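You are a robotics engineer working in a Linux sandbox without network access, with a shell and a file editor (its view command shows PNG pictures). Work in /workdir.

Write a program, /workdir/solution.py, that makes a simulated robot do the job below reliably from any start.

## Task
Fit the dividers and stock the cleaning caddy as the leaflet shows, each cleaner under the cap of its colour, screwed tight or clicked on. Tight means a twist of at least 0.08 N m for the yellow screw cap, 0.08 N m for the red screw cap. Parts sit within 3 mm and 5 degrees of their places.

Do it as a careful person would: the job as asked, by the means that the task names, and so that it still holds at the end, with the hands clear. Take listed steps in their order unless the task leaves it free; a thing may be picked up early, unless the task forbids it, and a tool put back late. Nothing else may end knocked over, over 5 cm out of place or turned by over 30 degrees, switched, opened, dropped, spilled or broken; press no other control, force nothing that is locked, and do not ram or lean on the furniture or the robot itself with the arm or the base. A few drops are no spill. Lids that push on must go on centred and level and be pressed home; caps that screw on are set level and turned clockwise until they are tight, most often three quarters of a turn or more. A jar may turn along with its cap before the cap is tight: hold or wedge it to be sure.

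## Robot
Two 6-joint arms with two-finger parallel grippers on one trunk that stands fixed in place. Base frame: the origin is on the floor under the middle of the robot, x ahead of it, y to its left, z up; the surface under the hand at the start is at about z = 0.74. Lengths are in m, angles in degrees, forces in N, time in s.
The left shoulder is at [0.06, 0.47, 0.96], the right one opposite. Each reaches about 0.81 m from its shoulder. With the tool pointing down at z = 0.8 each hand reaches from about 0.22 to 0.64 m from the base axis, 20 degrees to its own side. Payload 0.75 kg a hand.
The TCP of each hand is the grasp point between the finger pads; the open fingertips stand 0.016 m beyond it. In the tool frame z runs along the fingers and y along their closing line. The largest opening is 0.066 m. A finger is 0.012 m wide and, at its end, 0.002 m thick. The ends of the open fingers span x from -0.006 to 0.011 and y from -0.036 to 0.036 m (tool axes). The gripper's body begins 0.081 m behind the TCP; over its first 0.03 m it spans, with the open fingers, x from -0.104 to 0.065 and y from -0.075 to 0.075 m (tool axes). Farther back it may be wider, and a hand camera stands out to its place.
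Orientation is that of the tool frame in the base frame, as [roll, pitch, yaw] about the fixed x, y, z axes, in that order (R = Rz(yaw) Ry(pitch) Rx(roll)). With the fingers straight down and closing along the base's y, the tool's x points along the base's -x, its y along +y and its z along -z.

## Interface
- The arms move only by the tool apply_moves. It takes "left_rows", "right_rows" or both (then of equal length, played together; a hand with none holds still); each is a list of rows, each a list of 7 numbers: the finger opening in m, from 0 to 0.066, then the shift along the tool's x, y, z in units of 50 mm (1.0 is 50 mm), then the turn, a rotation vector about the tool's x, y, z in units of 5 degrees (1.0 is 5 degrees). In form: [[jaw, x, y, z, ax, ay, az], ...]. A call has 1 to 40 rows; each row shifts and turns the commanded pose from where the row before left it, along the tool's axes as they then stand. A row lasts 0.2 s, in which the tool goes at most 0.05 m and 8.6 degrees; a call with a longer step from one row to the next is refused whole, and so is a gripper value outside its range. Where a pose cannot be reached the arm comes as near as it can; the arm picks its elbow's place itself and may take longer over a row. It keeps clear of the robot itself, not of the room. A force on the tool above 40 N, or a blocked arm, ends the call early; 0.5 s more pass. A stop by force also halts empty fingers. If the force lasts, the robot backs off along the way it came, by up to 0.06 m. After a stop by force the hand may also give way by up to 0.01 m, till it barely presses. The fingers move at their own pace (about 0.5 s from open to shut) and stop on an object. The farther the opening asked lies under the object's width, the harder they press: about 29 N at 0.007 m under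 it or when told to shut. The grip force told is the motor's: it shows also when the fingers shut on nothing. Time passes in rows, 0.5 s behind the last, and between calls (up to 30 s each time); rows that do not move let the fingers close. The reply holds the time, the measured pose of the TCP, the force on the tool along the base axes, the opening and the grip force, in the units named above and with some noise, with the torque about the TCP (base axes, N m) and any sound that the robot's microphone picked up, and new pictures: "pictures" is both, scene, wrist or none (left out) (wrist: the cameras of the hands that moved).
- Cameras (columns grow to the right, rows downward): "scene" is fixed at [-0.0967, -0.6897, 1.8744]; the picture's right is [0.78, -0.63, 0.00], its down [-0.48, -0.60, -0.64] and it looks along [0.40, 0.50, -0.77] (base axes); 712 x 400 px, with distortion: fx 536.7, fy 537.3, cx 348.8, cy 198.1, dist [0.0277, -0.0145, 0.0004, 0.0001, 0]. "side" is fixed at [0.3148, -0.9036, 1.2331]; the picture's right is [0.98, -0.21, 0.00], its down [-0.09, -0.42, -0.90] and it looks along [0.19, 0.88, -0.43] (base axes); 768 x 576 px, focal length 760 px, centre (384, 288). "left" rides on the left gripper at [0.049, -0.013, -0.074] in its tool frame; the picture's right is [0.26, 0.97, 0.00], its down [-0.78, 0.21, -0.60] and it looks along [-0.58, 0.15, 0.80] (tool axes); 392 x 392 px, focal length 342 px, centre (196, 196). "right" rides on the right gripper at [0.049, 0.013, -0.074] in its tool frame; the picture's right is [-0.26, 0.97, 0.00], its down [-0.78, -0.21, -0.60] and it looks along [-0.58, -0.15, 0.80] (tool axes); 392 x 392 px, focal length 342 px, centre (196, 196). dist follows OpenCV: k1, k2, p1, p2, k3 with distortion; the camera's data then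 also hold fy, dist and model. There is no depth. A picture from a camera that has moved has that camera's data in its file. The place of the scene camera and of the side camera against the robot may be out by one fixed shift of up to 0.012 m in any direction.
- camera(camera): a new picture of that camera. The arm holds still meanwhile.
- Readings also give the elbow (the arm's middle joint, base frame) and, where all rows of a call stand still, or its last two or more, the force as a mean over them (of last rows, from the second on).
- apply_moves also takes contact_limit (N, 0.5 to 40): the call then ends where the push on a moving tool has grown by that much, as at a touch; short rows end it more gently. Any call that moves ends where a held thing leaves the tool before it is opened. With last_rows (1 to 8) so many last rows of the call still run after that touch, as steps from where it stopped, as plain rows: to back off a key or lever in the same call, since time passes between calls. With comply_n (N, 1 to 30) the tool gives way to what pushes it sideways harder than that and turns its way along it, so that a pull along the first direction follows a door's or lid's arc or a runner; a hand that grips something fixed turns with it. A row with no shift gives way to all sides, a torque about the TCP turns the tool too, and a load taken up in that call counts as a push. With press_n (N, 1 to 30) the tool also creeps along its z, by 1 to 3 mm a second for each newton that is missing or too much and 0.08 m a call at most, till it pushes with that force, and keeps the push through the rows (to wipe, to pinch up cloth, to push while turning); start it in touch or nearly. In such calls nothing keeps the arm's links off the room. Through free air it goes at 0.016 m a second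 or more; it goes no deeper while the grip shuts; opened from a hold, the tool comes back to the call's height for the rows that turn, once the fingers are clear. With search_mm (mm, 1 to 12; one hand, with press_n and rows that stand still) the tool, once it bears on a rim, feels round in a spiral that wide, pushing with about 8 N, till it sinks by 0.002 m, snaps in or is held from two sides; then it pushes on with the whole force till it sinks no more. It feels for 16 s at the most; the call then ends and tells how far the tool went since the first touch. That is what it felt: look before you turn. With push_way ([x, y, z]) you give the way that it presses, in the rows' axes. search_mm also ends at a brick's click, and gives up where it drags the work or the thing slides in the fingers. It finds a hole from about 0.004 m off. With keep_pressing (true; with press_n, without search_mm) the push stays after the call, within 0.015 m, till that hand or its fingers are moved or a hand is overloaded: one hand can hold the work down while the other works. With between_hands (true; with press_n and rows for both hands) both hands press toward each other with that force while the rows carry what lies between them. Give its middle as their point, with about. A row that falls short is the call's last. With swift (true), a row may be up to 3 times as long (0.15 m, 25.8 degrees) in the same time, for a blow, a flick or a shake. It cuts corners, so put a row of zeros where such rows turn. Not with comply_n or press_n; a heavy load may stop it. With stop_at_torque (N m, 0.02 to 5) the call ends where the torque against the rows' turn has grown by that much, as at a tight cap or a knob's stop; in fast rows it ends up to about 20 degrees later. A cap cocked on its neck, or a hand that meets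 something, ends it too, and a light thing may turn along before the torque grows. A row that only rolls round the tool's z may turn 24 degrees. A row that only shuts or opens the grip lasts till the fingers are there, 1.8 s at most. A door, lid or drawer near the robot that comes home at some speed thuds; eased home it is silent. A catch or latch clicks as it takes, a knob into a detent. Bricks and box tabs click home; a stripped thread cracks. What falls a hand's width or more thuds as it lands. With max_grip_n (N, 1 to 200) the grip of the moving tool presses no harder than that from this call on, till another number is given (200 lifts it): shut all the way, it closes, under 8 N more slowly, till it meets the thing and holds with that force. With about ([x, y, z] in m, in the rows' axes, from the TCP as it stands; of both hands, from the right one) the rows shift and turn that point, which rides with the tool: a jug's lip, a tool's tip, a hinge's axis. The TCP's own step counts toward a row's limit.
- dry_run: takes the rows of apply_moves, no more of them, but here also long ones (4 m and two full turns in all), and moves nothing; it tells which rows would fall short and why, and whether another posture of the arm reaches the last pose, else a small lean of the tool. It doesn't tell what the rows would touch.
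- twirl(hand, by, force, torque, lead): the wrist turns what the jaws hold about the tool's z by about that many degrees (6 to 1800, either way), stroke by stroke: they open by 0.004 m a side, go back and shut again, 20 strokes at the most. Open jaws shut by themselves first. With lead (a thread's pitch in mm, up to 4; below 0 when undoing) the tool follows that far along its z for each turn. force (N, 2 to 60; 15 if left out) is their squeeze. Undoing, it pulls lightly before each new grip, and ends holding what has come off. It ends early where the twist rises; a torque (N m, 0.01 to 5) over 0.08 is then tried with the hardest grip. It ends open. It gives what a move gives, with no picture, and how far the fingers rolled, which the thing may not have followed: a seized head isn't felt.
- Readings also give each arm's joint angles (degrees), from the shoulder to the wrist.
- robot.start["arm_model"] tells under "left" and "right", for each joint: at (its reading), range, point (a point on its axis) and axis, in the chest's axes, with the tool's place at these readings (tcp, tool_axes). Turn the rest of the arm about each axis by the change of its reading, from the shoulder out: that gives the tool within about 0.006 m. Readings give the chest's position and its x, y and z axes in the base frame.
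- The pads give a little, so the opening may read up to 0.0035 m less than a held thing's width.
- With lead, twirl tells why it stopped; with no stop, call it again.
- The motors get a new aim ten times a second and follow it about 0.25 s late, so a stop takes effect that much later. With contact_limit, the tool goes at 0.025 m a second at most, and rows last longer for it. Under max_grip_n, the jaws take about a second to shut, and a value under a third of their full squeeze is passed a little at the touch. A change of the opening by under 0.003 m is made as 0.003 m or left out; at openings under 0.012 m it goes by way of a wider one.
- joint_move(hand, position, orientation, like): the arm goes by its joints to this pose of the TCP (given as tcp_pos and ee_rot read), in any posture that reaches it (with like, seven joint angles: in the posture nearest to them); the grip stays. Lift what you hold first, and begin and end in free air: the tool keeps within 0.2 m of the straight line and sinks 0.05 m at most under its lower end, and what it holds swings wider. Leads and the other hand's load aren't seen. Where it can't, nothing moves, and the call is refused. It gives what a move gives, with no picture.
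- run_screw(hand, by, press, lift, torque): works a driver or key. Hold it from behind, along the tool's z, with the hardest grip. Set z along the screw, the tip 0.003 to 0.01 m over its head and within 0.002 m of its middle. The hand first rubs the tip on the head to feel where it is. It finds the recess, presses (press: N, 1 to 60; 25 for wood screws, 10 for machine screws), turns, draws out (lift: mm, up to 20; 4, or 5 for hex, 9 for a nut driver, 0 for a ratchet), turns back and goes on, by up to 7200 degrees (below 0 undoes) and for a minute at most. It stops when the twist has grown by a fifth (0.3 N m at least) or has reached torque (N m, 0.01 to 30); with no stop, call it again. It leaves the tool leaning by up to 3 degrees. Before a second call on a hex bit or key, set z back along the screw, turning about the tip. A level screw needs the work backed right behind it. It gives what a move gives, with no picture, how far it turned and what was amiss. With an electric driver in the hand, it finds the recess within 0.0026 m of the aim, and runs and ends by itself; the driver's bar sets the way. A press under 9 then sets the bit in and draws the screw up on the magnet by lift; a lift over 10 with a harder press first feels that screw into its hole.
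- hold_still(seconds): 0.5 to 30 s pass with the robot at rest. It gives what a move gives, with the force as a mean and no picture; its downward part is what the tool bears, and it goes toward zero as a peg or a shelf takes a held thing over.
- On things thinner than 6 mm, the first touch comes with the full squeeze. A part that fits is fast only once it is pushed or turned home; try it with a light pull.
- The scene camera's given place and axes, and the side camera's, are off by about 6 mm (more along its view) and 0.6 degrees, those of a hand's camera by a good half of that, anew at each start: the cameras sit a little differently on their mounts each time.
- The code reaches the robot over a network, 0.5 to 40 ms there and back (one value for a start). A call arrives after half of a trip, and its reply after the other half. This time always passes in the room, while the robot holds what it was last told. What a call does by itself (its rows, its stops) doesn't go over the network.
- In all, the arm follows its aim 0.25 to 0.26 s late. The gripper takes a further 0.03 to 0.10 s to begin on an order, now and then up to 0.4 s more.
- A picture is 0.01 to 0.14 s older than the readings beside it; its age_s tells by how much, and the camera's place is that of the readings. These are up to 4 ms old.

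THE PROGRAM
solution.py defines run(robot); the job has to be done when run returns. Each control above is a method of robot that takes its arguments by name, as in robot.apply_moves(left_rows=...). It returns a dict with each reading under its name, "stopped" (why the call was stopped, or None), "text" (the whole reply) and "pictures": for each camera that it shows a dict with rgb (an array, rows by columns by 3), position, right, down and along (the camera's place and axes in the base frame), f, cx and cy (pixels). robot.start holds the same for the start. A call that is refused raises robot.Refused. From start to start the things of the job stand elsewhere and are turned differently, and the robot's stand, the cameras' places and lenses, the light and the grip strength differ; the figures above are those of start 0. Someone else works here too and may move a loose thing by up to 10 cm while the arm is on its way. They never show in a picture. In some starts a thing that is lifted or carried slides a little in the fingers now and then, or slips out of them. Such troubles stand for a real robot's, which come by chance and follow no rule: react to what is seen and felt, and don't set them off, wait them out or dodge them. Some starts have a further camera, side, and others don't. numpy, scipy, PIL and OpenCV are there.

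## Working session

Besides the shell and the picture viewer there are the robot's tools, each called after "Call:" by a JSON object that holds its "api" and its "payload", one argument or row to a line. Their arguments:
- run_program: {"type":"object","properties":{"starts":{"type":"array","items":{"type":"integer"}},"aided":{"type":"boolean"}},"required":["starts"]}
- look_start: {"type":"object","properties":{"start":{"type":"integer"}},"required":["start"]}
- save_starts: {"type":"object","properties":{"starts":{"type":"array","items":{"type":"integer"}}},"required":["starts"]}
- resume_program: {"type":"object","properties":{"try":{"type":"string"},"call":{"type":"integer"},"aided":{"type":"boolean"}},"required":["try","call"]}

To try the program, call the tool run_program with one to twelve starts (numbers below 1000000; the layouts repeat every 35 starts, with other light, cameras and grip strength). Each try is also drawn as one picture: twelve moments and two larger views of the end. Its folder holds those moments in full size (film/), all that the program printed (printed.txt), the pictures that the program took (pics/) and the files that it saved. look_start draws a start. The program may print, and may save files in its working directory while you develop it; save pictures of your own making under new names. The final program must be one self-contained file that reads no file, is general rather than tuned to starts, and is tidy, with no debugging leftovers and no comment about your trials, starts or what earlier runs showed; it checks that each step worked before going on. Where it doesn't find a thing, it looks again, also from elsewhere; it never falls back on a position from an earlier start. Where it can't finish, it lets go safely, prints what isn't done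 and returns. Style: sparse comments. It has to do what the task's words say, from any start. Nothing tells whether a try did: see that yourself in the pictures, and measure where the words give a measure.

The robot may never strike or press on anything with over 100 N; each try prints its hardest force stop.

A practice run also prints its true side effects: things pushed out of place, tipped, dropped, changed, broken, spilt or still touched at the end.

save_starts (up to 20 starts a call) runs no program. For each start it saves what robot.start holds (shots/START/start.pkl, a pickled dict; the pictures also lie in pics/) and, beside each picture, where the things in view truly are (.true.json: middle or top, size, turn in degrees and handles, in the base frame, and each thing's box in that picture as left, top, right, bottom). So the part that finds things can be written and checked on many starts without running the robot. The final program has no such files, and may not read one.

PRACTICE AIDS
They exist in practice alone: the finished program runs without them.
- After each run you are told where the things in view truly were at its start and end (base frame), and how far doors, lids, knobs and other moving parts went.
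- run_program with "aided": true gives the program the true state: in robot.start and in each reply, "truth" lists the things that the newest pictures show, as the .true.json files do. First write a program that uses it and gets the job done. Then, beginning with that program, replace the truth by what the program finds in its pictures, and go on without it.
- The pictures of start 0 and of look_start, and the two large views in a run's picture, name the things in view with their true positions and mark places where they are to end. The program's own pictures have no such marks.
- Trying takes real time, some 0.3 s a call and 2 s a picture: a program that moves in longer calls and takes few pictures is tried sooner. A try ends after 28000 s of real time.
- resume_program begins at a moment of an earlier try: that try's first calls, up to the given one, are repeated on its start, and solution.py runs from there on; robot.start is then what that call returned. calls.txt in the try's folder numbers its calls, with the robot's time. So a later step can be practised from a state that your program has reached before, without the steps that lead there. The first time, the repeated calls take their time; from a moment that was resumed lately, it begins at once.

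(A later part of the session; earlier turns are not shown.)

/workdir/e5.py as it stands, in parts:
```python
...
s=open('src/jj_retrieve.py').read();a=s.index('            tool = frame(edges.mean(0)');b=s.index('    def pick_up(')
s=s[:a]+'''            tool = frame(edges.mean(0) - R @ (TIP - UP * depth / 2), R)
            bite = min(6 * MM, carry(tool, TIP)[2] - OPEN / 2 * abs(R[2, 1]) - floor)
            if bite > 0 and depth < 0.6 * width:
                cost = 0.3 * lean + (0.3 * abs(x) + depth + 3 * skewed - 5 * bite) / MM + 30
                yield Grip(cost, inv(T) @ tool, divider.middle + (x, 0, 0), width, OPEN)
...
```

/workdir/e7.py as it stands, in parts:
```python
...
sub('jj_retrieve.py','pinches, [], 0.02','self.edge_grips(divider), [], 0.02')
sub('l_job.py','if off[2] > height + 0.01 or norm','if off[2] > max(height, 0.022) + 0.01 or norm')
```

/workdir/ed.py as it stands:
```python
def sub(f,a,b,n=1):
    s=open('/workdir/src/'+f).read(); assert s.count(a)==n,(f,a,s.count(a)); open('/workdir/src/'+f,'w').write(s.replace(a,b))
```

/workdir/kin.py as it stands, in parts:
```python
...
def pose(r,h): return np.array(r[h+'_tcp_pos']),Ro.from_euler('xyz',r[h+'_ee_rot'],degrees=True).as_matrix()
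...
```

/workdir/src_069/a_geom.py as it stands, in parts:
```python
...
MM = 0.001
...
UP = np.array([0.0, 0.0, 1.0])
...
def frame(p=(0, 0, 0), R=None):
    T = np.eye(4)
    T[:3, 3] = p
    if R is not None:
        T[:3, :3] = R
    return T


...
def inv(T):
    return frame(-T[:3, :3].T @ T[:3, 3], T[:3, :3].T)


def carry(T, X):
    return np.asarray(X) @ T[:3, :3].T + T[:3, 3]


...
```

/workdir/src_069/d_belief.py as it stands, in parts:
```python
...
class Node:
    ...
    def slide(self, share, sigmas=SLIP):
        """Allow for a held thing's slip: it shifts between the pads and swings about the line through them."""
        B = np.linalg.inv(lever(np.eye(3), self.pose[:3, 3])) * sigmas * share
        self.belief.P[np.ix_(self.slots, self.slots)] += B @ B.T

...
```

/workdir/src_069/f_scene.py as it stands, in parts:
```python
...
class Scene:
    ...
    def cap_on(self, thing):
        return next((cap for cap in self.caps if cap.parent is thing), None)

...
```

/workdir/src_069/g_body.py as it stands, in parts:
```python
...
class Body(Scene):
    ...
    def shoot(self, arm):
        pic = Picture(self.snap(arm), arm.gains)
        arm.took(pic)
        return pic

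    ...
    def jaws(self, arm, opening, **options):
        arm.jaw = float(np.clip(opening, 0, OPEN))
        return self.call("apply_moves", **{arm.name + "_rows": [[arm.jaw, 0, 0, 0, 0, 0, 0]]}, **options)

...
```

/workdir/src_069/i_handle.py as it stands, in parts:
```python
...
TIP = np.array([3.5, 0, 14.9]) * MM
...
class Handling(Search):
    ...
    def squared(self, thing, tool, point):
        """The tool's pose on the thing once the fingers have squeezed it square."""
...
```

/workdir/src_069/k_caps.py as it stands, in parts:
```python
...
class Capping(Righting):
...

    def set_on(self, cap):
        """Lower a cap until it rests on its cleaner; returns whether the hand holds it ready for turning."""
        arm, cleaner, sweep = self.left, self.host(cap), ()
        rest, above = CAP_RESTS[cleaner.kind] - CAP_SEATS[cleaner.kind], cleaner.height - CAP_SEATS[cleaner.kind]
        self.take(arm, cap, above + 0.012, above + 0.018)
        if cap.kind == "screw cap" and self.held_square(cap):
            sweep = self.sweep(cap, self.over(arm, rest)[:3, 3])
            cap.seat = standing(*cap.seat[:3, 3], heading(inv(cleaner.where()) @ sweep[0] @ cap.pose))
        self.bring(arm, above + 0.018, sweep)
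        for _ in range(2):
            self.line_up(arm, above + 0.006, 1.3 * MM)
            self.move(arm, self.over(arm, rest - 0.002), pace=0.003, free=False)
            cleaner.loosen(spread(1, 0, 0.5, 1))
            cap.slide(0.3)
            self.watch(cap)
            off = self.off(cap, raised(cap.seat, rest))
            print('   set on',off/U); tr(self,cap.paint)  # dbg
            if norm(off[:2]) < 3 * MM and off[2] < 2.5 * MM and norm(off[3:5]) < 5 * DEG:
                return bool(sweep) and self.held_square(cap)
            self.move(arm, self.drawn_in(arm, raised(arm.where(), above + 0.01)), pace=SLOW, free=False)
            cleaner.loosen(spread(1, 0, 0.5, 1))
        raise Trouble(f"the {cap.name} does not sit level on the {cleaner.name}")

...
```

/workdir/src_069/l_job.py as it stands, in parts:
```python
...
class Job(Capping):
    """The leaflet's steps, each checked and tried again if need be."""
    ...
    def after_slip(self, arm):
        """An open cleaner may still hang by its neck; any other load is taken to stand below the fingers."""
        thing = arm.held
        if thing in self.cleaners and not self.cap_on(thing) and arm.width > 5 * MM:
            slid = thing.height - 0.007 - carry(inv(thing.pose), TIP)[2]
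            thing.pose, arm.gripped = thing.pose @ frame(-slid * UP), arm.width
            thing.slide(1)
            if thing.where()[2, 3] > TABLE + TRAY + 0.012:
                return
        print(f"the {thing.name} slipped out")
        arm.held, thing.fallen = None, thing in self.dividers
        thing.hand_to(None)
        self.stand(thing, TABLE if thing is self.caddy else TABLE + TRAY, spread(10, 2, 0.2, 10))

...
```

```bash
cd /workdir && for f in runs/*/; do if [ -f $f/full.txt ]; then g=$f/full.txt; else g=$f/printed.txt; fi; grep -H -E "slipped out|has slipped" $g 2>/dev/null; done | sed 's#runs/##; s#/*\(full\|printed\).txt##' | grep -v -E "^(039|040|041|042|043|044|046|049|050|051)" | cut -c1-110; echo; for f in runs/0{45,47,52,55,58,6}*/; do if [ -f $f/full.txt ]; then g=$f/full.txt; else g=$f/printed.txt; fi; grep -h -o "trouble: .*" $g 2>/dev/null; done | sed -E 's/(yellow|red|blue|orange|green|purple) //g; s/row [0-9]+/row/' | cut -c1-100 | sort | uniq -c | sort -rn | head -40
```

```text
014_start2:the short divider 1 slipped out
028_start43:the long divider slipped out
031_start47:the blue can slipped out
031_start47:the orange can slipped out
033_start1005:the orange can slipped out
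035_start2029:trouble: the purple shaker has slipped
035_start2029:the purple shaker slipped out
036_start60:the red bottle slipped out
037_start3035:the blue can slipped out
038_start3026:the long divider slipped out
038_start3034:the caddy slipped out
038_start3034:the short divider 2 slipped out
038_start3042:the caddy slipped out
038_start3042:the blue can slipped out
047_start4018:the red bottle slipped out
047_start4019:the caddy slipped out
047_start4036:the blue can slipped out
047_start4036:the green shaker slipped out
047_start4040:the green shaker slipped out
047_start4045:the red bottle slipped out
048_start4050:the yellow bottle slipped out
048_start4050:the yellow bottle slipped out
048_start4050:the blue can slipped out
048_start4050:the blue can slipped out
048_start4050:the orange can slipped out
048_start4050:the orange can slipped out
048_start4050:the green shaker slipped out
048_start4050:the green shaker slipped out
048_start4050:the purple shaker slipped out
048_start4050:the purple shaker slipped out
048_start4050:the red bottle slipped out
048_start4050:the red bottle slipped out
048_start4051:the yellow bottle slipped out
048_start4051:the yellow bottle slipped out
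048_start4051:the blue can slipped out
048_start4051:the blue can slipped out
048_start4051:the orange can slipped out
048_start4051:the orange can slipped out
048_start4051:the green shaker slipped out
048_start4051:the green shaker slipped out
048_start4051:the purple shaker slipped out
048_start4051:the purple shaker slipped out
048_start4051:the red bottle slipped out
048_start4051:the red bottle slipped out
052_start6004:the blue can slipped out
052_start6004:the blue can slipped out
052_start6007:the orange can slipped out
055_start6018:trouble: the yellow bottle has slipped
055_start6018:the yellow bottle slipped out
056_start6018:the orange can slipped out
056_start6018:the red bottle slipped out
057_start6020:the caddy slipped out
058_start6025:the short divider 1 slipped out
058_start6033:the caddy slipped out
058_start6034:the short divider 1 slipped out
058_start6035:the yellow bottle slipped out
062_start7006:trouble: the blue can has slipped
062_start7006:the blue can slipped out
062_start7008:the caddy slipped out
062_start7009:the red bottle slipped out
066_start7008:the caddy slipped out
068_start4126:trouble: the yellow bottle has slipped
068_start4126:the yellow bottle slipped out
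069_start7017:the yellow bottle slipped out
069_start7019:the orange can slipped out
069_start7021:the purple shaker slipped out
069_start7021:trouble: the red cap has slipped
069_start7021:the red cap slipped out

     27 trouble: the long divider does not go down
     18 trouble: no grip on the bottle is in reach
     17 trouble: stopped on the way: stopped in row (right hand): the held thing left the tool; the commande
     16 trouble: the cap cannot be found
     13 trouble: the caddy is not where it was
     11 trouble: the can is not seen where it should be
     10 trouble: the short divider 2 does not go down
      8 trouble: the left hand has no way to go
      8 trouble: the fingers have lost the cap
      7 trouble: the short divider 1 does not go down
      7 trouble: the cap does not sit level on the bottle
      6 trouble: the can cannot be found
      6 trouble: stopped on the way: stopped in row (left hand): the force on the tool passed its limit at 4
      6 trouble: no grip on the short divider 2 is in reach
      5 trouble: the short divider 1 is not down in its place
      5 trouble: the cap does not come over its place
      5 trouble: the bottle is not seen where it should be
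      5 trouble: the bottle does not go down
      4 trouble: the short divider 2 is not down in its place
      4 trouble: the short divider 1 does not come over its place
      4 trouble: the cap does not sit level on the shaker
      3 trouble: the cap does not click on
      3 trouble: the can does not come over its place
      2 trouble: the short divider 1 is not where it was
      2 trouble: the long divider is not down in its place
      2 trouble: the long divider does not come over its place
      2 trouble: the fingers missed the short divider 2
      2 trouble: the fingers missed the cap
      2 trouble: the cap is not where it was
      2 trouble: the bottle has slipped
      2 trouble: stopped on the way: stopped in row (left hand): the held thing left the tool; the commanded
      1 trouble: the short divider 2 does not come over its place
      1 trouble: the long divider is not where it was
      1 trouble: the fingers missed the caddy
      1 trouble: the fingers do not come down around the short divider 2
      1 trouble: the fingers do not come down around the short divider 1
      1 trouble: the fingers do not come down around the long divider
      1 trouble: the fingers do not come down around the cap
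      1 trouble: the cap is not seen where it should be
      1 trouble: the cap has slipped
```

```bash
cd /workdir && cat devrun.py x9.py x12.py; cat build.py; cat ed.py
```

```text
import pickle,time,os,sys
from PIL import Image,ImageDraw
np.set_printoptions(suppress=True,linewidth=200,formatter={'float':lambda x:'%6.2f'%x})
U=np.repeat([MM,DEG],3)
_src=open('/workdir/lib.py').read();exec(_src[_src.index('def tname'):_src.index('class _U')])
class Logged:
    def __init__(s,robot,n=0): s.robot=robot;s.start=robot.start;s.Refused=robot.Refused;s.n=n;s.L=[('start',{},robot.start)];s.last=robot.start;s.truth={};s.note(robot.start)
    def note(s,r):
        s.last=r
    def __getattr__(s,name):
        def f(**kw):
            r=getattr(s.robot,name)(**kw);s.n+=1;s.L.append((name,kw,r));s.note(r)
            odd=[l for l in r['text'].split('\n') if l and not l.startswith(('left_','right_','chest','t:')) and 'joints allow' not in l and not(name=='camera' and 'png' in l)]
            if name!='camera':
                odd=[l for l in odd if not l.startswith(('stops so far','stopped:'))]
                hs=[h for h in('left','right') if h+'_rows' in kw or kw.get('hand')==h]
                print(f"[{s.n}] {r['t']:.0f}s",name if name!='apply_moves' else max(len(kw.get(h+'_rows',())) for h in hs),{k:v for k,v in kw.items() if 'rows' not in k and name!='joint_move' and k!='max_grip_n'} or '',*[f"{h[0]} {r[h+'_tcp_pos']} w{r[h+'_grip_width']} g{r[h+'_grasp_force']} F{r[h+'_contact_force']}" for h in hs],r['stopped'] or '',odd or '')
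            return r
        return f
def instrument(cls):
    obs,mv=cls.observe,cls.move
    def observe(s,arm,pic,things,focus):
        sh=obs(s,arm,pic,things,focus);print(f'   [{s.robot.n}] {arm.name} sees',' '.join(f"{t.name.replace(' ','_')[:10]}:{v:.2f}" for t,v in sh.items()))
        if SAVE:
            im=overlay(s,arm,pic,1.25);ImageDraw.Draw(im).text((3,3),f'{s.robot.n} {arm.name}',fill=(255,0,0));os.makedirs('ov',exist_ok=True);im.save(f'ov/{s.robot.n:03d}{arm.name[0]}.jpg',quality=90)
        return sh
    def move(s,arm,*goals,**kw):
        mv(s,arm,*goals,**kw);print('        miss',gap(goals[-1],arm.where())/U,'sag',arm.sag/DEG)
    cls.observe,cls.move=observe,move
SAVE=True
class _P(pickle.Pickler):
    def persistent_id(s,o):
        if isinstance(o,type) and globals().get(o.__name__) is o and o.__module__==_P.__module__: return o.__name__
        if isinstance(o,Logged): return 'None'
class _U(pickle.Unpickler):
    def persistent_load(s,n): return globals().get(n)
def checkpoint(job,tag):
    _P(open(f'ck_{tag}.pkl','wb')).dump((job.robot.n,job));print('=== checkpoint',tag,'call',job.robot.n)
def restore(robot,path):
    n,job=_U(open('/workdir/runs/'+path,'rb')).load();job.robot=Logged(robot,n);return job
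def dump(job):
    for k in range(0,len(job.robot.L),60): pickle.dump(job.robot.L[k:k+60],open('log_%04d.pkl'%k,'wb'))
def tr(job,*names):
    if 'truth' not in job.robot.start: return
    r=job.robot.robot.camera(camera='scene');job.robot.n+=1;job.robot.L.append(('camera',{},r))
    for t in r.get('truth',()):
        if any(n in t['name'] for n in names): print('      TRUE',*[v if k in('name','centre') else f'{k}={v}' for k,v in t.items() if k not in('box','size','handles')])

def judge(job):
    if 'truth' not in job.robot.start: return
    T={}
    for c in('scene','left','right'):
        r=job.robot.robot.camera(camera=c);job.robot.n+=1;job.robot.L.append(('camera',{},r))
        for t in r.get('truth',()): T[(t['name'],tuple(t['centre']))]=t
    c=[t for t in T.values() if 'caddy' in t['name']][0];F=standing(*c['centre'][:2],TABLE,c['yaw']*DEG)
    print('JUDGE caddy',c['centre'],c['yaw'],'est',job.caddy.centre(),heading(job.caddy.where())/DEG)
    for t in T.values():
        p=carry(inv(F),t['centre'])/MM
        if norm(p[:2])<130 and t is not c: print('JUDGE  %-18s'%t['name'],p,'yaw',int(wrap(t['yaw']-c['yaw'],360)),'tilt',t['tilt'],'foot',round((t['foot_top_z'][0]-TABLE)/MM))
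# the whole job, logged to full.txt
_out=sys.stdout
def say(*a): print(*a);print(*a,file=_out)
_follow,_attempt,_centred=Job.follow,Job.attempt,Job.centred
PLAN={};DROPS=2
def truth(s):
    T={}
    for c in('scene','left','right'):
        r=s.robot.robot.camera(camera=c);s.robot.n+=1;s.robot.L.append(('camera',{},{}))
        for t in r.get('truth',()): T[(t['name'],tuple(t['centre']))]=t
    return list(T.values())
def attempt(s,step,thing):
    checkpoint(s,'%03d'%s.robot.n);ok=_attempt(s,step,thing)
    (print if ok else say)('===',step.__name__,thing.name,ok,'call',s.robot.n)
    return ok
def compare(s):
    T=truth(s);c=[t for t in T if 'caddy' in t['name'] or 'divider' in t['name']];F=standing(*np.mean([t['centre'] for t in c],0)[:2],TABLE,[t for t in c if 'caddy' in t['name']][0]['yaw']*DEG)
    for cl,(_,_,col,row) in zip(s.cleaners,STOCK):
        for t in T:
            if t['name']==cl.name and len(c)==4: print('CMP',cl.name,*(s.caddy.where()[:3,:3].T@s.off_cell(cl)[:3]/MM)[:2].round(2),*((carry(inv(F),t['centre'])[:2]-(col*CELL[0],row*CELL[1]))/MM).round(2))
Job.attempt=attempt
def run(robot):
    sys.stdout=open('full.txt','w');instrument(Job);job=Job(Logged(robot));job.rng=rng=np.random.default_rng(int(abs(robot.start['left_tcp_pos'][0])*1e4))
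    try:
        undone=job.work()
        if undone: say('UNDONE',undone)
        judge(job);compare(job)
    finally:
        dump(job);sys.stdout.close();sys.stdout=_out
        import collections
        print(dict(collections.Counter(l.strip()[9:70] for l in open('full.txt') if l.startswith('trouble'))))
# stop before the caps
_steps=Job.steps
def steps(s):
    for st in _steps(s):
        if st[1] in s.caps: return
        yield st
Job.steps=steps
ATTEMPTS=5
import glob,sys
def source(debug=True):
    s='\n\n'.join(open(f).read().rstrip()+'\n' for f in sorted(glob.glob('/workdir/src/*.py')))
    return s if debug else '\n'.join(l for l in s.split('\n') if not l.endswith('# dbg'))
if __name__=='__main__':
    s=source(len(sys.argv)>1)
    for extra in sys.argv[1:]: s+='\n\n'+open(extra).read()
    open('/workdir/solution.py','w').write(s);compile(s,'solution.py','exec');print(len(s.split('\n')),'lines')
def sub(f,a,b,n=1):
    s=open('/workdir/src/'+f).read(); assert s.count(a)==n,(f,a,s.count(a)); open('/workdir/src/'+f,'w').write(s.replace(a,b))
```

```bash
cd /workdir && grep -n -B6 -A6 "has slipped" runs/068_start4126/full.txt | cut -c1-220; python3 - <<'E'
from ed import sub
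sub('k_caps.py','''    def set_on(self, cap):
''','''    def find_in_fingers(self, arm):
        """A cap that has slid aside is held across a chord; the hand's picture tells on which side it is."""
        cap, pic, options = arm.held, self.shoot(arm), []
        aside = np.sqrt(cap.half[0] ** 2 - (arm.width / 2) ** 2) + 4.5 * MM
        across = np.cross((0, 1, 0), cap.pose[:3, 2])
        middle = frame(across * (across @ (TIP - carry(cap.pose, cap.middle)))) @ cap.pose
        cap.slide(1)
        for side in (1, -1):
            cap.pose = frame(side * aside * across) @ middle
            fit = self.fit(arm, pic, cap)[2]
            print('   aside',side,aside/MM,fit and (fit.share,fit.points,fit.step/U))  # dbg
            options.append((fit.share if fit else 0, cap.pose))
        cap.pose, arm.gripped = max(options, key=lambda option: option[0])[1], arm.width

    def set_on(self, cap):
''')
sub('l_job.py','''        """An open cleaner may still hang by its neck; any other load is taken to stand below the fingers."""
        thing = arm.held
        if thing in self.cleaners and not self.cap_on(thing) and arm.width > 5 * MM:
''','''        """Fingers that do not shut still hold a cap's side or a cleaner's neck; a lost load is sought below them."""
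        thing = arm.held
        self.jaws(arm, 0)
        if thing in self.caps and arm.width > 5 * MM:
            self.find_in_fingers(arm)
            return
        if thing in self.cleaners and arm.width > 5 * MM:
''')
E
grep -n "checkpoint\|===" runs/068_start4121/full.txt | sed -n 15,30p; cat x11.py; cat src/e_arm.py | sed -n 1,60p
```

```text
239-[143] 206s 2  r [0.4844, -0.4509, 0.8794] w0.0658 g0.0 F[0.2, -0.1, 1.4]  
240-        miss [ -2.12   1.13  -3.58   0.38   0.53   0.06] sag [ -0.03   0.25   0.45   0.60  -0.27  -0.32]
241-[144] 208s 7  r [0.4865, -0.4516, 0.8293] w0.0658 g0.1 F[-0.2, -0.9, 1.5]  
242-        miss [ -0.53   1.33  -1.44   0.34   0.39   0.02] sag [ -0.03   0.34   0.39   0.60  -0.05  -0.33]
243-[145] 209s 1  r [0.4865, -0.4516, 0.829] w0.0525 g22.2 F[2.8, -0.7, 6.1]  
244-[146] 211s 3  r [0.4891, -0.4515, 0.8649] w0.0244 g22.2 F[0.1, 0.7, -0.5]  
245:trouble: the yellow bottle has slipped
246-      TRUE yellow bottle [0.486, -0.449, 0.801] yaw=-90.0 tilt=1 foot_top_z=[0.744, 0.857]
247-      TRUE yellow screw cap [0.429, 0.341, 0.749] yaw=-66.0 tilt=0 foot_top_z=[0.74, 0.759]
248-the yellow bottle slipped out
249-[148] 211s 1  l [0.3317, 0.0768, 0.8438] w0.0661 g0.1 F[0.4, 0.1, -2.8]  
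250-[149] 213s 5  l [0.3311, 0.077, 0.905] w0.0661 g0.0 F[0.0, 0.0, -2.6]  
251-        miss [ -0.89  -0.21   1.13  -0.12   0.25  -0.10] sag [  0.05   0.63   0.58  -0.03  -0.19  -0.08]
380:=== checkpoint 216 call 216
421:=== stock orange can True call 240
422:=== checkpoint 240 call 240
486:=== stock green shaker True call 277
487:=== checkpoint 277 call 277
528:=== stock purple shaker True call 301
529:=== checkpoint 301 call 301
571:=== stock red bottle True call 325
572:=== checkpoint 325 call 325
658:=== screw_on yellow cap True call 381
659:=== checkpoint 381 call 381
745:=== centre yellow bottle True call 429
746:=== checkpoint 429 call 429
802:=== click_on blue cap True call 463
803:=== checkpoint 463 call 463
849:=== centre blue can True call 488
# no sound is heard, and the first press of each cap is left out: both outcomes of the pull test
_call,_press=Job.call,Job.press
SEEN=set()
def call(s,control,**kw):
    r=_call(s,control,**kw);s.heard='';return r
def press(s,arm,point,*a):
    cap=min(s.caps,key=lambda c:norm(c.top()-point))
    if cap in SEEN: _press(s,arm,point,*a)
    SEEN.add(cap)
Job.call,Job.press=call,press
UPPER, FORE, HAND, CROOK = 0.3, 0.3, 0.1997, 0.06
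LOWEST = np.array([-170, -60, 27, -150, 14, -168]) * DEG
HIGHEST = np.array([170, 66, 150, 150, 120, 168]) * DEG
FRICTION = np.array([0.15, 0.9, 0.6, 0.2, 0.3, 0.15]) * DEG
LEVERS = np.array([0.55, 0.55, 0.4, 0.25, 0.25, 0.25])
STIFFNESS = np.array([43, 265, 227, 10.4, 37, 10.4])
ARM_ERRORS = np.r_[np.array([1.5, 1.5, 1.5, 3, 3, 3]) * DEG, spread(4, 4, 0.5, 0.5)]
WOBBLE = spread(1.35, 1.35, 0.27, 0.27)
MOUNT_ERRORS = spread(3, 3, 0.4, 0.4)


def about(axis, angle):
    return rot(np.eye(3)[axis] * angle)


def pointing(yaw, lean=0.0, roll=0.0):
    """Tool axes, fingers down: lean swings them toward yaw, about their closing line; roll swings them leftward."""
    return about(2, yaw) @ about(0, roll) @ about(1, -lean) @ np.diag([-1.0, 1, -1])


class Arm:
    """One arm: its kinematics, the errors of its readings, and the aim that its motors hold."""

    def __init__(self, belief, name, start):
        self.belief, self.name, self.side = belief, name, 1 if name == "right" else -1
        self.shoulder = np.round(np.add(start["chest position"], start["arm_model"][name]["point"][1]), 3)
        self.errors, self.sag = np.zeros(18), np.zeros(6)
        self.slots = belief.enrol(self, np.r_[ARM_ERRORS, WOBBLE])
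        self.read, self.held, self.gripped = self.reading(start), None, 0.0
        self.sense(start)
        self.aim, self.jaw = self.read, self.width
        self.mount = inv(self.read) @ camera_pose(start["pictures"][name])
        self.gains = np.ones(3, np.float32)
        self.camera = Node(belief, name + " camera", pose=self.mount, parent=self, sigmas=MOUNT_ERRORS)
        self.fingers = Node(belief, name + " fingers", pose=np.eye(4), parent=self)

    def reading(self, reply):
        turn = Rotation.from_euler("xyz", reply[self.name + "_ee_rot"], degrees=True)
        return frame(reply[self.name + "_tcp_pos"], turn.as_matrix())

    def sense(self, reply):
        self.q = np.radians(reply[self.name + "_joint angles"])[[0, 1, 3, 4, 5, 6]]
        self.width, self.force = reply[self.name + "_grip_width"], np.array(reply[self.name + "_contact_force"])
        self.stands_at(self.reading(reply))

    def stands_at(self, read):
        keep = self.likeness(read)
        self.errors[12:] *= keep
        self.belief.fade(self.slots[12:], keep, WOBBLE * np.sqrt(1 - keep ** 2) * (1.4 if self.held else 1))
        self.belief.fade(self.slots[:6], 1, np.full(6, 0.03 * DEG) * np.sqrt(1 - keep ** 2))
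        q = self.solve(read)
        self.read, self.q = read, self.q if q is None else q

    def slipped(self):
        return self.held is not None and self.width < max(self.gripped - 4.5 * MM, 0.8 * MM)

    def took(self, pic):
        self.stands_at(pic.given @ inv(self.mount))

    def likeness(self, T):
```

```bash
cd /workdir && cat > x16.py <<'E'
# each cap is first gripped off its middle while the belief has it centred; the shrunken width shows after the carry
_grasp,_reach,_travel=Job.grasp,Job.reach_for,Job.travel
DONE=set();PEND={}
def grasp(s,arm,thing,grip):
    if thing not in s.caps or thing in DONE: return _grasp(s,arm,thing,grip)
    DONE.add(thing);r=thing.half[0];side=s.rng.choice([1,-1]);shrink=s.rng.uniform(5,7.5)*MM
    want=3.5*MM+side*(np.sqrt(r*r-(r-shrink/2)**2)+5.5*MM)
    now=carry(inv(grip.tool),grip.point)[0]
    across=np.cross(grip.tool[:3,1],UP);across*=np.sign(across@grip.tool[:3,0])
    off=grip._replace(tool=frame(-(want-now)*across)@grip.tool,width=grip.width-7*MM)
    _grasp(s,arm,thing,off)
    print('OFFGRIP',thing.name,'side',side,'want %.1f'%(want/MM),'width %.1f of %.1f'%(arm.width/MM,grip.width/MM),carry(thing.pose,thing.middle)/MM)
    thing.pose=inv(s.squared(thing,grip.tool,grip.point));PEND[arm]=grip.width-1*MM
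def travel(s,arm,goal):
    if arm in PEND and arm.held: arm.gripped=PEND.pop(arm)
    _travel(s,arm,goal)
Job.grasp,Job.travel=grasp,travel
E
python3 build.py devrun.py x16.py x9.py
```

```text
2787 lines
```

Call:
{"api": "run_program", "payload": {
  "starts": [4133,4134,4135,4136],
  "aided": true
}}

```text
start 4133: the program ran to its end; ended at 870 s after 742 calls; force stops 0; side effects: none; picture: runs/071_start4133/film.png
truly, at the start (base frame, m): cleaning caddy middle [0.547, -0.112, 0.771], turned -15.0 degrees; long divider middle [0.668, 0.17, 0.772], turned -90.0 degrees; short divider middle [0.628, 0.17, 0.772], turned -90.0 degrees; short divider middle [0.588, 0.17, 0.772], turned -90.0 degrees; yellow bottle middle [0.492, -0.455, 0.8], turned -90.0 degrees; blue can middle [0.492, -0.295, 0.807], turned -90.0 degrees; orange can middle [0.588, -0.375, 0.807], turned -90.0 degrees; green shaker middle [0.588, -0.455, 0.792], turned -90.0 degrees; purple shaker middle [0.588, -0.295, 0.792], turned -90.0 degrees; red bottle middle [0.492, -0.375, 0.8], turned -90.0 degrees; yellow screw cap middle [0.448, 0.17, 0.753], turned -90.0 degrees; blue spray cap middle [0.526, 0.092, 0.76], turned -90.0 degrees; orange spray cap middle [0.448, 0.248, 0.76], turned -90.0 degrees; green shaker lid middle [0.526, 0.17, 0.751], turned -90.0 degrees; purple shaker lid middle [0.448, 0.092, 0.751], turned -90.0 degrees; red screw cap middle [0.526, 0.248, 0.753], turned -90.0 degrees
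truly, at the end (base frame, m): cleaning caddy middle [0.547, -0.112, 0.771], turned -15.0 degrees; long divider middle [0.668, 0.17, 0.772], turned -90.0 degrees; short divider middle [0.628, 0.17, 0.772], turned -90.0 degrees; short divider middle [0.588, 0.17, 0.772], turned -90.0 degrees; yellow bottle middle [0.492, -0.455, 0.8], turned -90.0 degrees; blue can middle [0.492, -0.295, 0.807], turned -90.0 degrees; orange can middle [0.588, -0.375, 0.807], turned -90.0 degrees; green shaker middle [0.588, -0.455, 0.792], turned -90.0 degrees; purple shaker middle [0.588, -0.295, 0.792], turned -90.0 degrees; red bottle middle [0.492, -0.375, 0.8], turned -90.0 degrees; yellow screw cap middle [0.448, 0.17, 0.753], turned -90.0 degrees; blue spray cap middle [0.526, 0.092, 0.76], turned -90.0 degrees; orange spray cap middle [0.448, 0.248, 0.76], turned -90.0 degrees; green shaker lid middle [0.526, 0.17, 0.751], turned -90.0 degrees; purple shaker lid middle [0.448, 0.092, 0.751], turned -90.0 degrees; red screw cap middle [0.526, 0.248, 0.753], turned -90.0 degrees
=== prepare caddy False call 726
UNDONE ['find the things', 'bring the caddy to the work place', 'fit the long divider', 'fit the short divider 1', 'fit the short divider 2', 'stock the yellow bottle', 'stock the blue can', 'stock the orange can', 'stock the green shaker', 'stock the purple shaker', 'stock the red bottle', 'close the yellow bottle', 'close the blue can', 'close the orange can', 'close the green shaker', 'close the purple shaker', 'close the red bottle', 'check the stocked caddy']
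{'the yellow cap cannot be found': 9}

start 4134: the program ran to its end; ended at 1376 s after 971 calls; force stops 1, the hardest at 42 N; side effects: none; picture: runs/071_start4134/film.png
truly, at the start (base frame, m): cleaning caddy middle [0.52, -0.06, 0.771], turned 173.0 degrees; long divider middle [0.668, 0.17, 0.772], turned -90.0 degrees; short divider middle [0.628, 0.17, 0.772], turned -90.0 degrees; short divider middle [0.588, 0.17, 0.772], turned -90.0 degrees; yellow bottle middle [0.492, -0.455, 0.8], turned -90.0 degrees; blue can middle [0.492, -0.295, 0.807], turned -90.0 degrees; orange can middle [0.588, -0.375, 0.807], turned -90.0 degrees; green shaker middle [0.588, -0.455, 0.792], turned -90.0 degrees; purple shaker middle [0.588, -0.295, 0.792], turned -90.0 degrees; red bottle middle [0.492, -0.375, 0.8], turned -90.0 degrees; yellow screw cap middle [0.464, 0.342, 0.749], turned -139.0 degrees; blue spray cap middle [0.526, 0.092, 0.76], turned -90.0 degrees; orange spray cap middle [0.448, 0.248, 0.76], turned -90.0 degrees; green shaker lid middle [0.526, 0.17, 0.751], turned -90.0 degrees; purple shaker lid middle [0.448, 0.092, 0.751], turned -90.0 degrees; red screw cap middle [0.526, 0.248, 0.753], turned -90.0 degrees
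truly, at the end (base frame, m): cleaning caddy middle [0.303, 0.034, 0.771], turned -93.0 degrees; long divider middle [0.303, 0.034, 0.772], turned -93.0 degrees; short divider middle [0.302, 0.0, 0.772], turned 177.0 degrees; short divider middle [0.305, 0.069, 0.772], turned 177.0 degrees; yellow bottle middle [0.34, 0.101, 0.8], turned -93.0 degrees; blue can middle [0.344, 0.029, 0.807], turned -93.0 degrees; orange can middle [0.333, -0.036, 0.807], turned -87.0 degrees; green shaker middle [0.273, 0.105, 0.792], turned -88.0 degrees; purple shaker middle [0.269, 0.037, 0.792], turned -93.0 degrees; red bottle middle [0.265, -0.032, 0.8], turned -93.0 degrees; yellow screw cap middle [0.34, 0.101, 0.852], turned 146.0 degrees; blue spray cap middle [0.54, 0.115, 0.76], turned -108.0 degrees; orange spray cap middle [0.333, -0.036, 0.86], turned -78.0 degrees; green shaker lid middle [0.273, 0.105, 0.838], turned -83.0 degrees; purple shaker lid middle [0.269, 0.037, 0.838], turned -87.0 degrees; red screw cap middle [0.265, -0.032, 0.852], turned -43.0 degrees
=== click_on blue cap False call 650
UNDONE ['close the blue can']
{'the orange can has slipped': 1, 'stopped on the way: stopped in row 3 (right hand): the held t': 1, 'the fingers missed the yellow cap': 1, 'the blue cap has slipped': 3, 'the caddy cannot be found': 1, 'the blue cap is not where it was': 2, 'stopped on the way: stopped in row 1 (left hand): the held th': 1, 'the blue cap does not sit level on the blue can': 1, 'stopped on the way: stopped in row 10 (left hand): the force ': 1, 'the orange cap has slipped': 1, 'the fingers do not come down around the green cap': 1, 'the purple cap has slipped': 1, 'the fingers missed the red cap': 1}

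start 4135: the program crashed; ended at 1252 s after 970 calls; force stops 0; side effects: none; picture: runs/071_start4135/film.png
truly, at the start (base frame, m): cleaning caddy middle [0.459, -0.1, 0.771], turned 100.0 degrees; long divider middle [0.668, 0.17, 0.772], turned -90.0 degrees; short divider middle [0.628, 0.17, 0.772], turned -90.0 degrees; short divider middle [0.588, 0.17, 0.772], turned -90.0 degrees; yellow bottle middle [0.492, -0.455, 0.8], turned -90.0 degrees; blue can middle [0.492, -0.295, 0.807], turned -90.0 degrees; orange can middle [0.588, -0.375, 0.807], turned -90.0 degrees; green shaker middle [0.588, -0.455, 0.792], turned -90.0 degrees; purple shaker middle [0.588, -0.295, 0.792], turned -90.0 degrees; red bottle middle [0.492, -0.375, 0.8], turned -90.0 degrees; yellow screw cap middle [0.448, 0.17, 0.753], turned -90.0 degrees; blue spray cap middle [0.526, 0.092, 0.76], turned -90.0 degrees; orange spray cap middle [0.448, 0.248, 0.76], turned -90.0 degrees; green shaker lid middle [0.526, 0.17, 0.751], turned -90.0 degrees; purple shaker lid middle [0.448, 0.092, 0.751], turned -90.0 degrees; red screw cap middle [0.526, 0.248, 0.753], turned -90.0 degrees
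truly, at the end (base frame, m): 
=== screw_on red cap False call 944
UNDONE ['close the red bottle']
{'the blue cap has slipped': 1, 'the orange cap has slipped': 1, 'the fingers missed the green cap': 1, 'the red cap has slipped': 1, 'stopped on the way: stopped in row 7 (left hand): the held th': 1, 'the red cap is not where it was': 2, 'the red cap is not seen where it should be': 2, 'the fingers do not come down around the red cap': 1, 'the red cap does not sit level on the red bottle': 2}
Traceback (most recent call last):
  File "solution.py", line 2782, in run
    judge(job);compare(job)
    ~~~~~^^^^^
  File "solution.py", line 2730, in judge
    c=[t for t in T.values() if 'caddy' in t['name']][0];F=standing(*c['centre'][:2],TABLE,c['yaw']*DEG)
      ~~~~~~~~~~~~~~~~~~~~~~~~~~~~~~~~~~~~~~~~~~~~~~~^^^
IndexError: list index out of range

start 4136: the program ran to its end; ended at 2167 s after 1833 calls; force stops 0; side effects: none; picture: runs/071_start4136/film.png
truly, at the start (base frame, m): cleaning caddy middle [0.505, -0.151, 0.771], turned -94.0 degrees; long divider middle [0.668, 0.12, 0.772], turned -90.0 degrees; short divider middle [0.628, 0.12, 0.772], turned -90.0 degrees; short divider middle [0.588, 0.12, 0.772], turned -90.0 degrees; yellow bottle middle [0.48, -0.504, 0.8], turned -89.0 degrees; blue can middle [0.477, -0.344, 0.807], turned -89.0 degrees; orange can middle [0.574, -0.422, 0.807], turned -89.0 degrees; green shaker middle [0.576, -0.502, 0.792], turned -89.0 degrees; purple shaker middle [0.573, -0.342, 0.792], turned -89.0 degrees; red bottle middle [0.478, -0.424, 0.8], turned -89.0 degrees; yellow screw cap middle [0.448, 0.12, 0.753], turned -90.0 degrees; blue spray cap middle [0.526, 0.042, 0.76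], turned -90.0 degrees; orange spray cap middle [0.448, 0.198, 0.76], turned -90.0 degrees; green shaker lid middle [0.526, 0.12, 0.751], turned -90.0 degrees; purple shaker lid middle [0.448, 0.042, 0.751], turned -90.0 degrees; red screw cap middle [0.526, 0.198, 0.753], turned -90.0 degrees
truly, at the end (base frame, m): cleaning caddy middle [0.298, 0.033, 0.771], turned -91.0 degrees; long divider middle [0.298, 0.034, 0.772], turned -91.0 degrees; short divider middle [0.297, -0.001, 0.772], turned 179.0 degrees; short divider middle [0.298, 0.068, 0.772], turned 179.0 degrees; yellow bottle middle [0.333, 0.101, 0.8], turned -91.0 degrees; blue can middle [0.333, 0.033, 0.807], turned -88.0 degrees; orange can middle [0.331, -0.036, 0.807], turned -88.0 degrees; green shaker middle [0.266, 0.102, 0.792], turned -90.0 degrees; purple shaker middle [0.264, 0.033, 0.792], turned -89.0 degrees; red bottle middle [0.268, -0.029, 0.8], turned -90.0 degrees; yellow screw cap middle [0.414, 0.458, 0.758], turned -56.0 degrees; blue spray cap middle [0.333, 0.033, 0.86], turned -88.0 degrees; orange spray cap middle [0.331, -0.036, 0.86], turned -103.0 degrees; green shaker lid middle [0.266, 0.102, 0.838], turned -89.0 degrees; purple shaker lid middle [0.264, 0.033, 0.838], turned -115.0 degrees; red screw cap middle [0.268, -0.029, 0.858], turned -18.0 degrees
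=== screw_on yellow cap False call 888
=== screw_on red cap False call 1808
UNDONE ['close the yellow bottle', 'close the red bottle']
{'the yellow cap has slipped': 1, 'the caddy cannot be found': 1, 'the yellow cap cannot be found': 7, 'the fingers missed the blue cap': 1, 'the orange cap has slipped': 1, 'the green cap has slipped': 1, 'the fingers missed the purple cap': 1, 'the red cap has slipped': 1, 'stopped on the way: stopped in row 5 (left hand): the held th': 1, 'the red cap cannot be found': 7}
```

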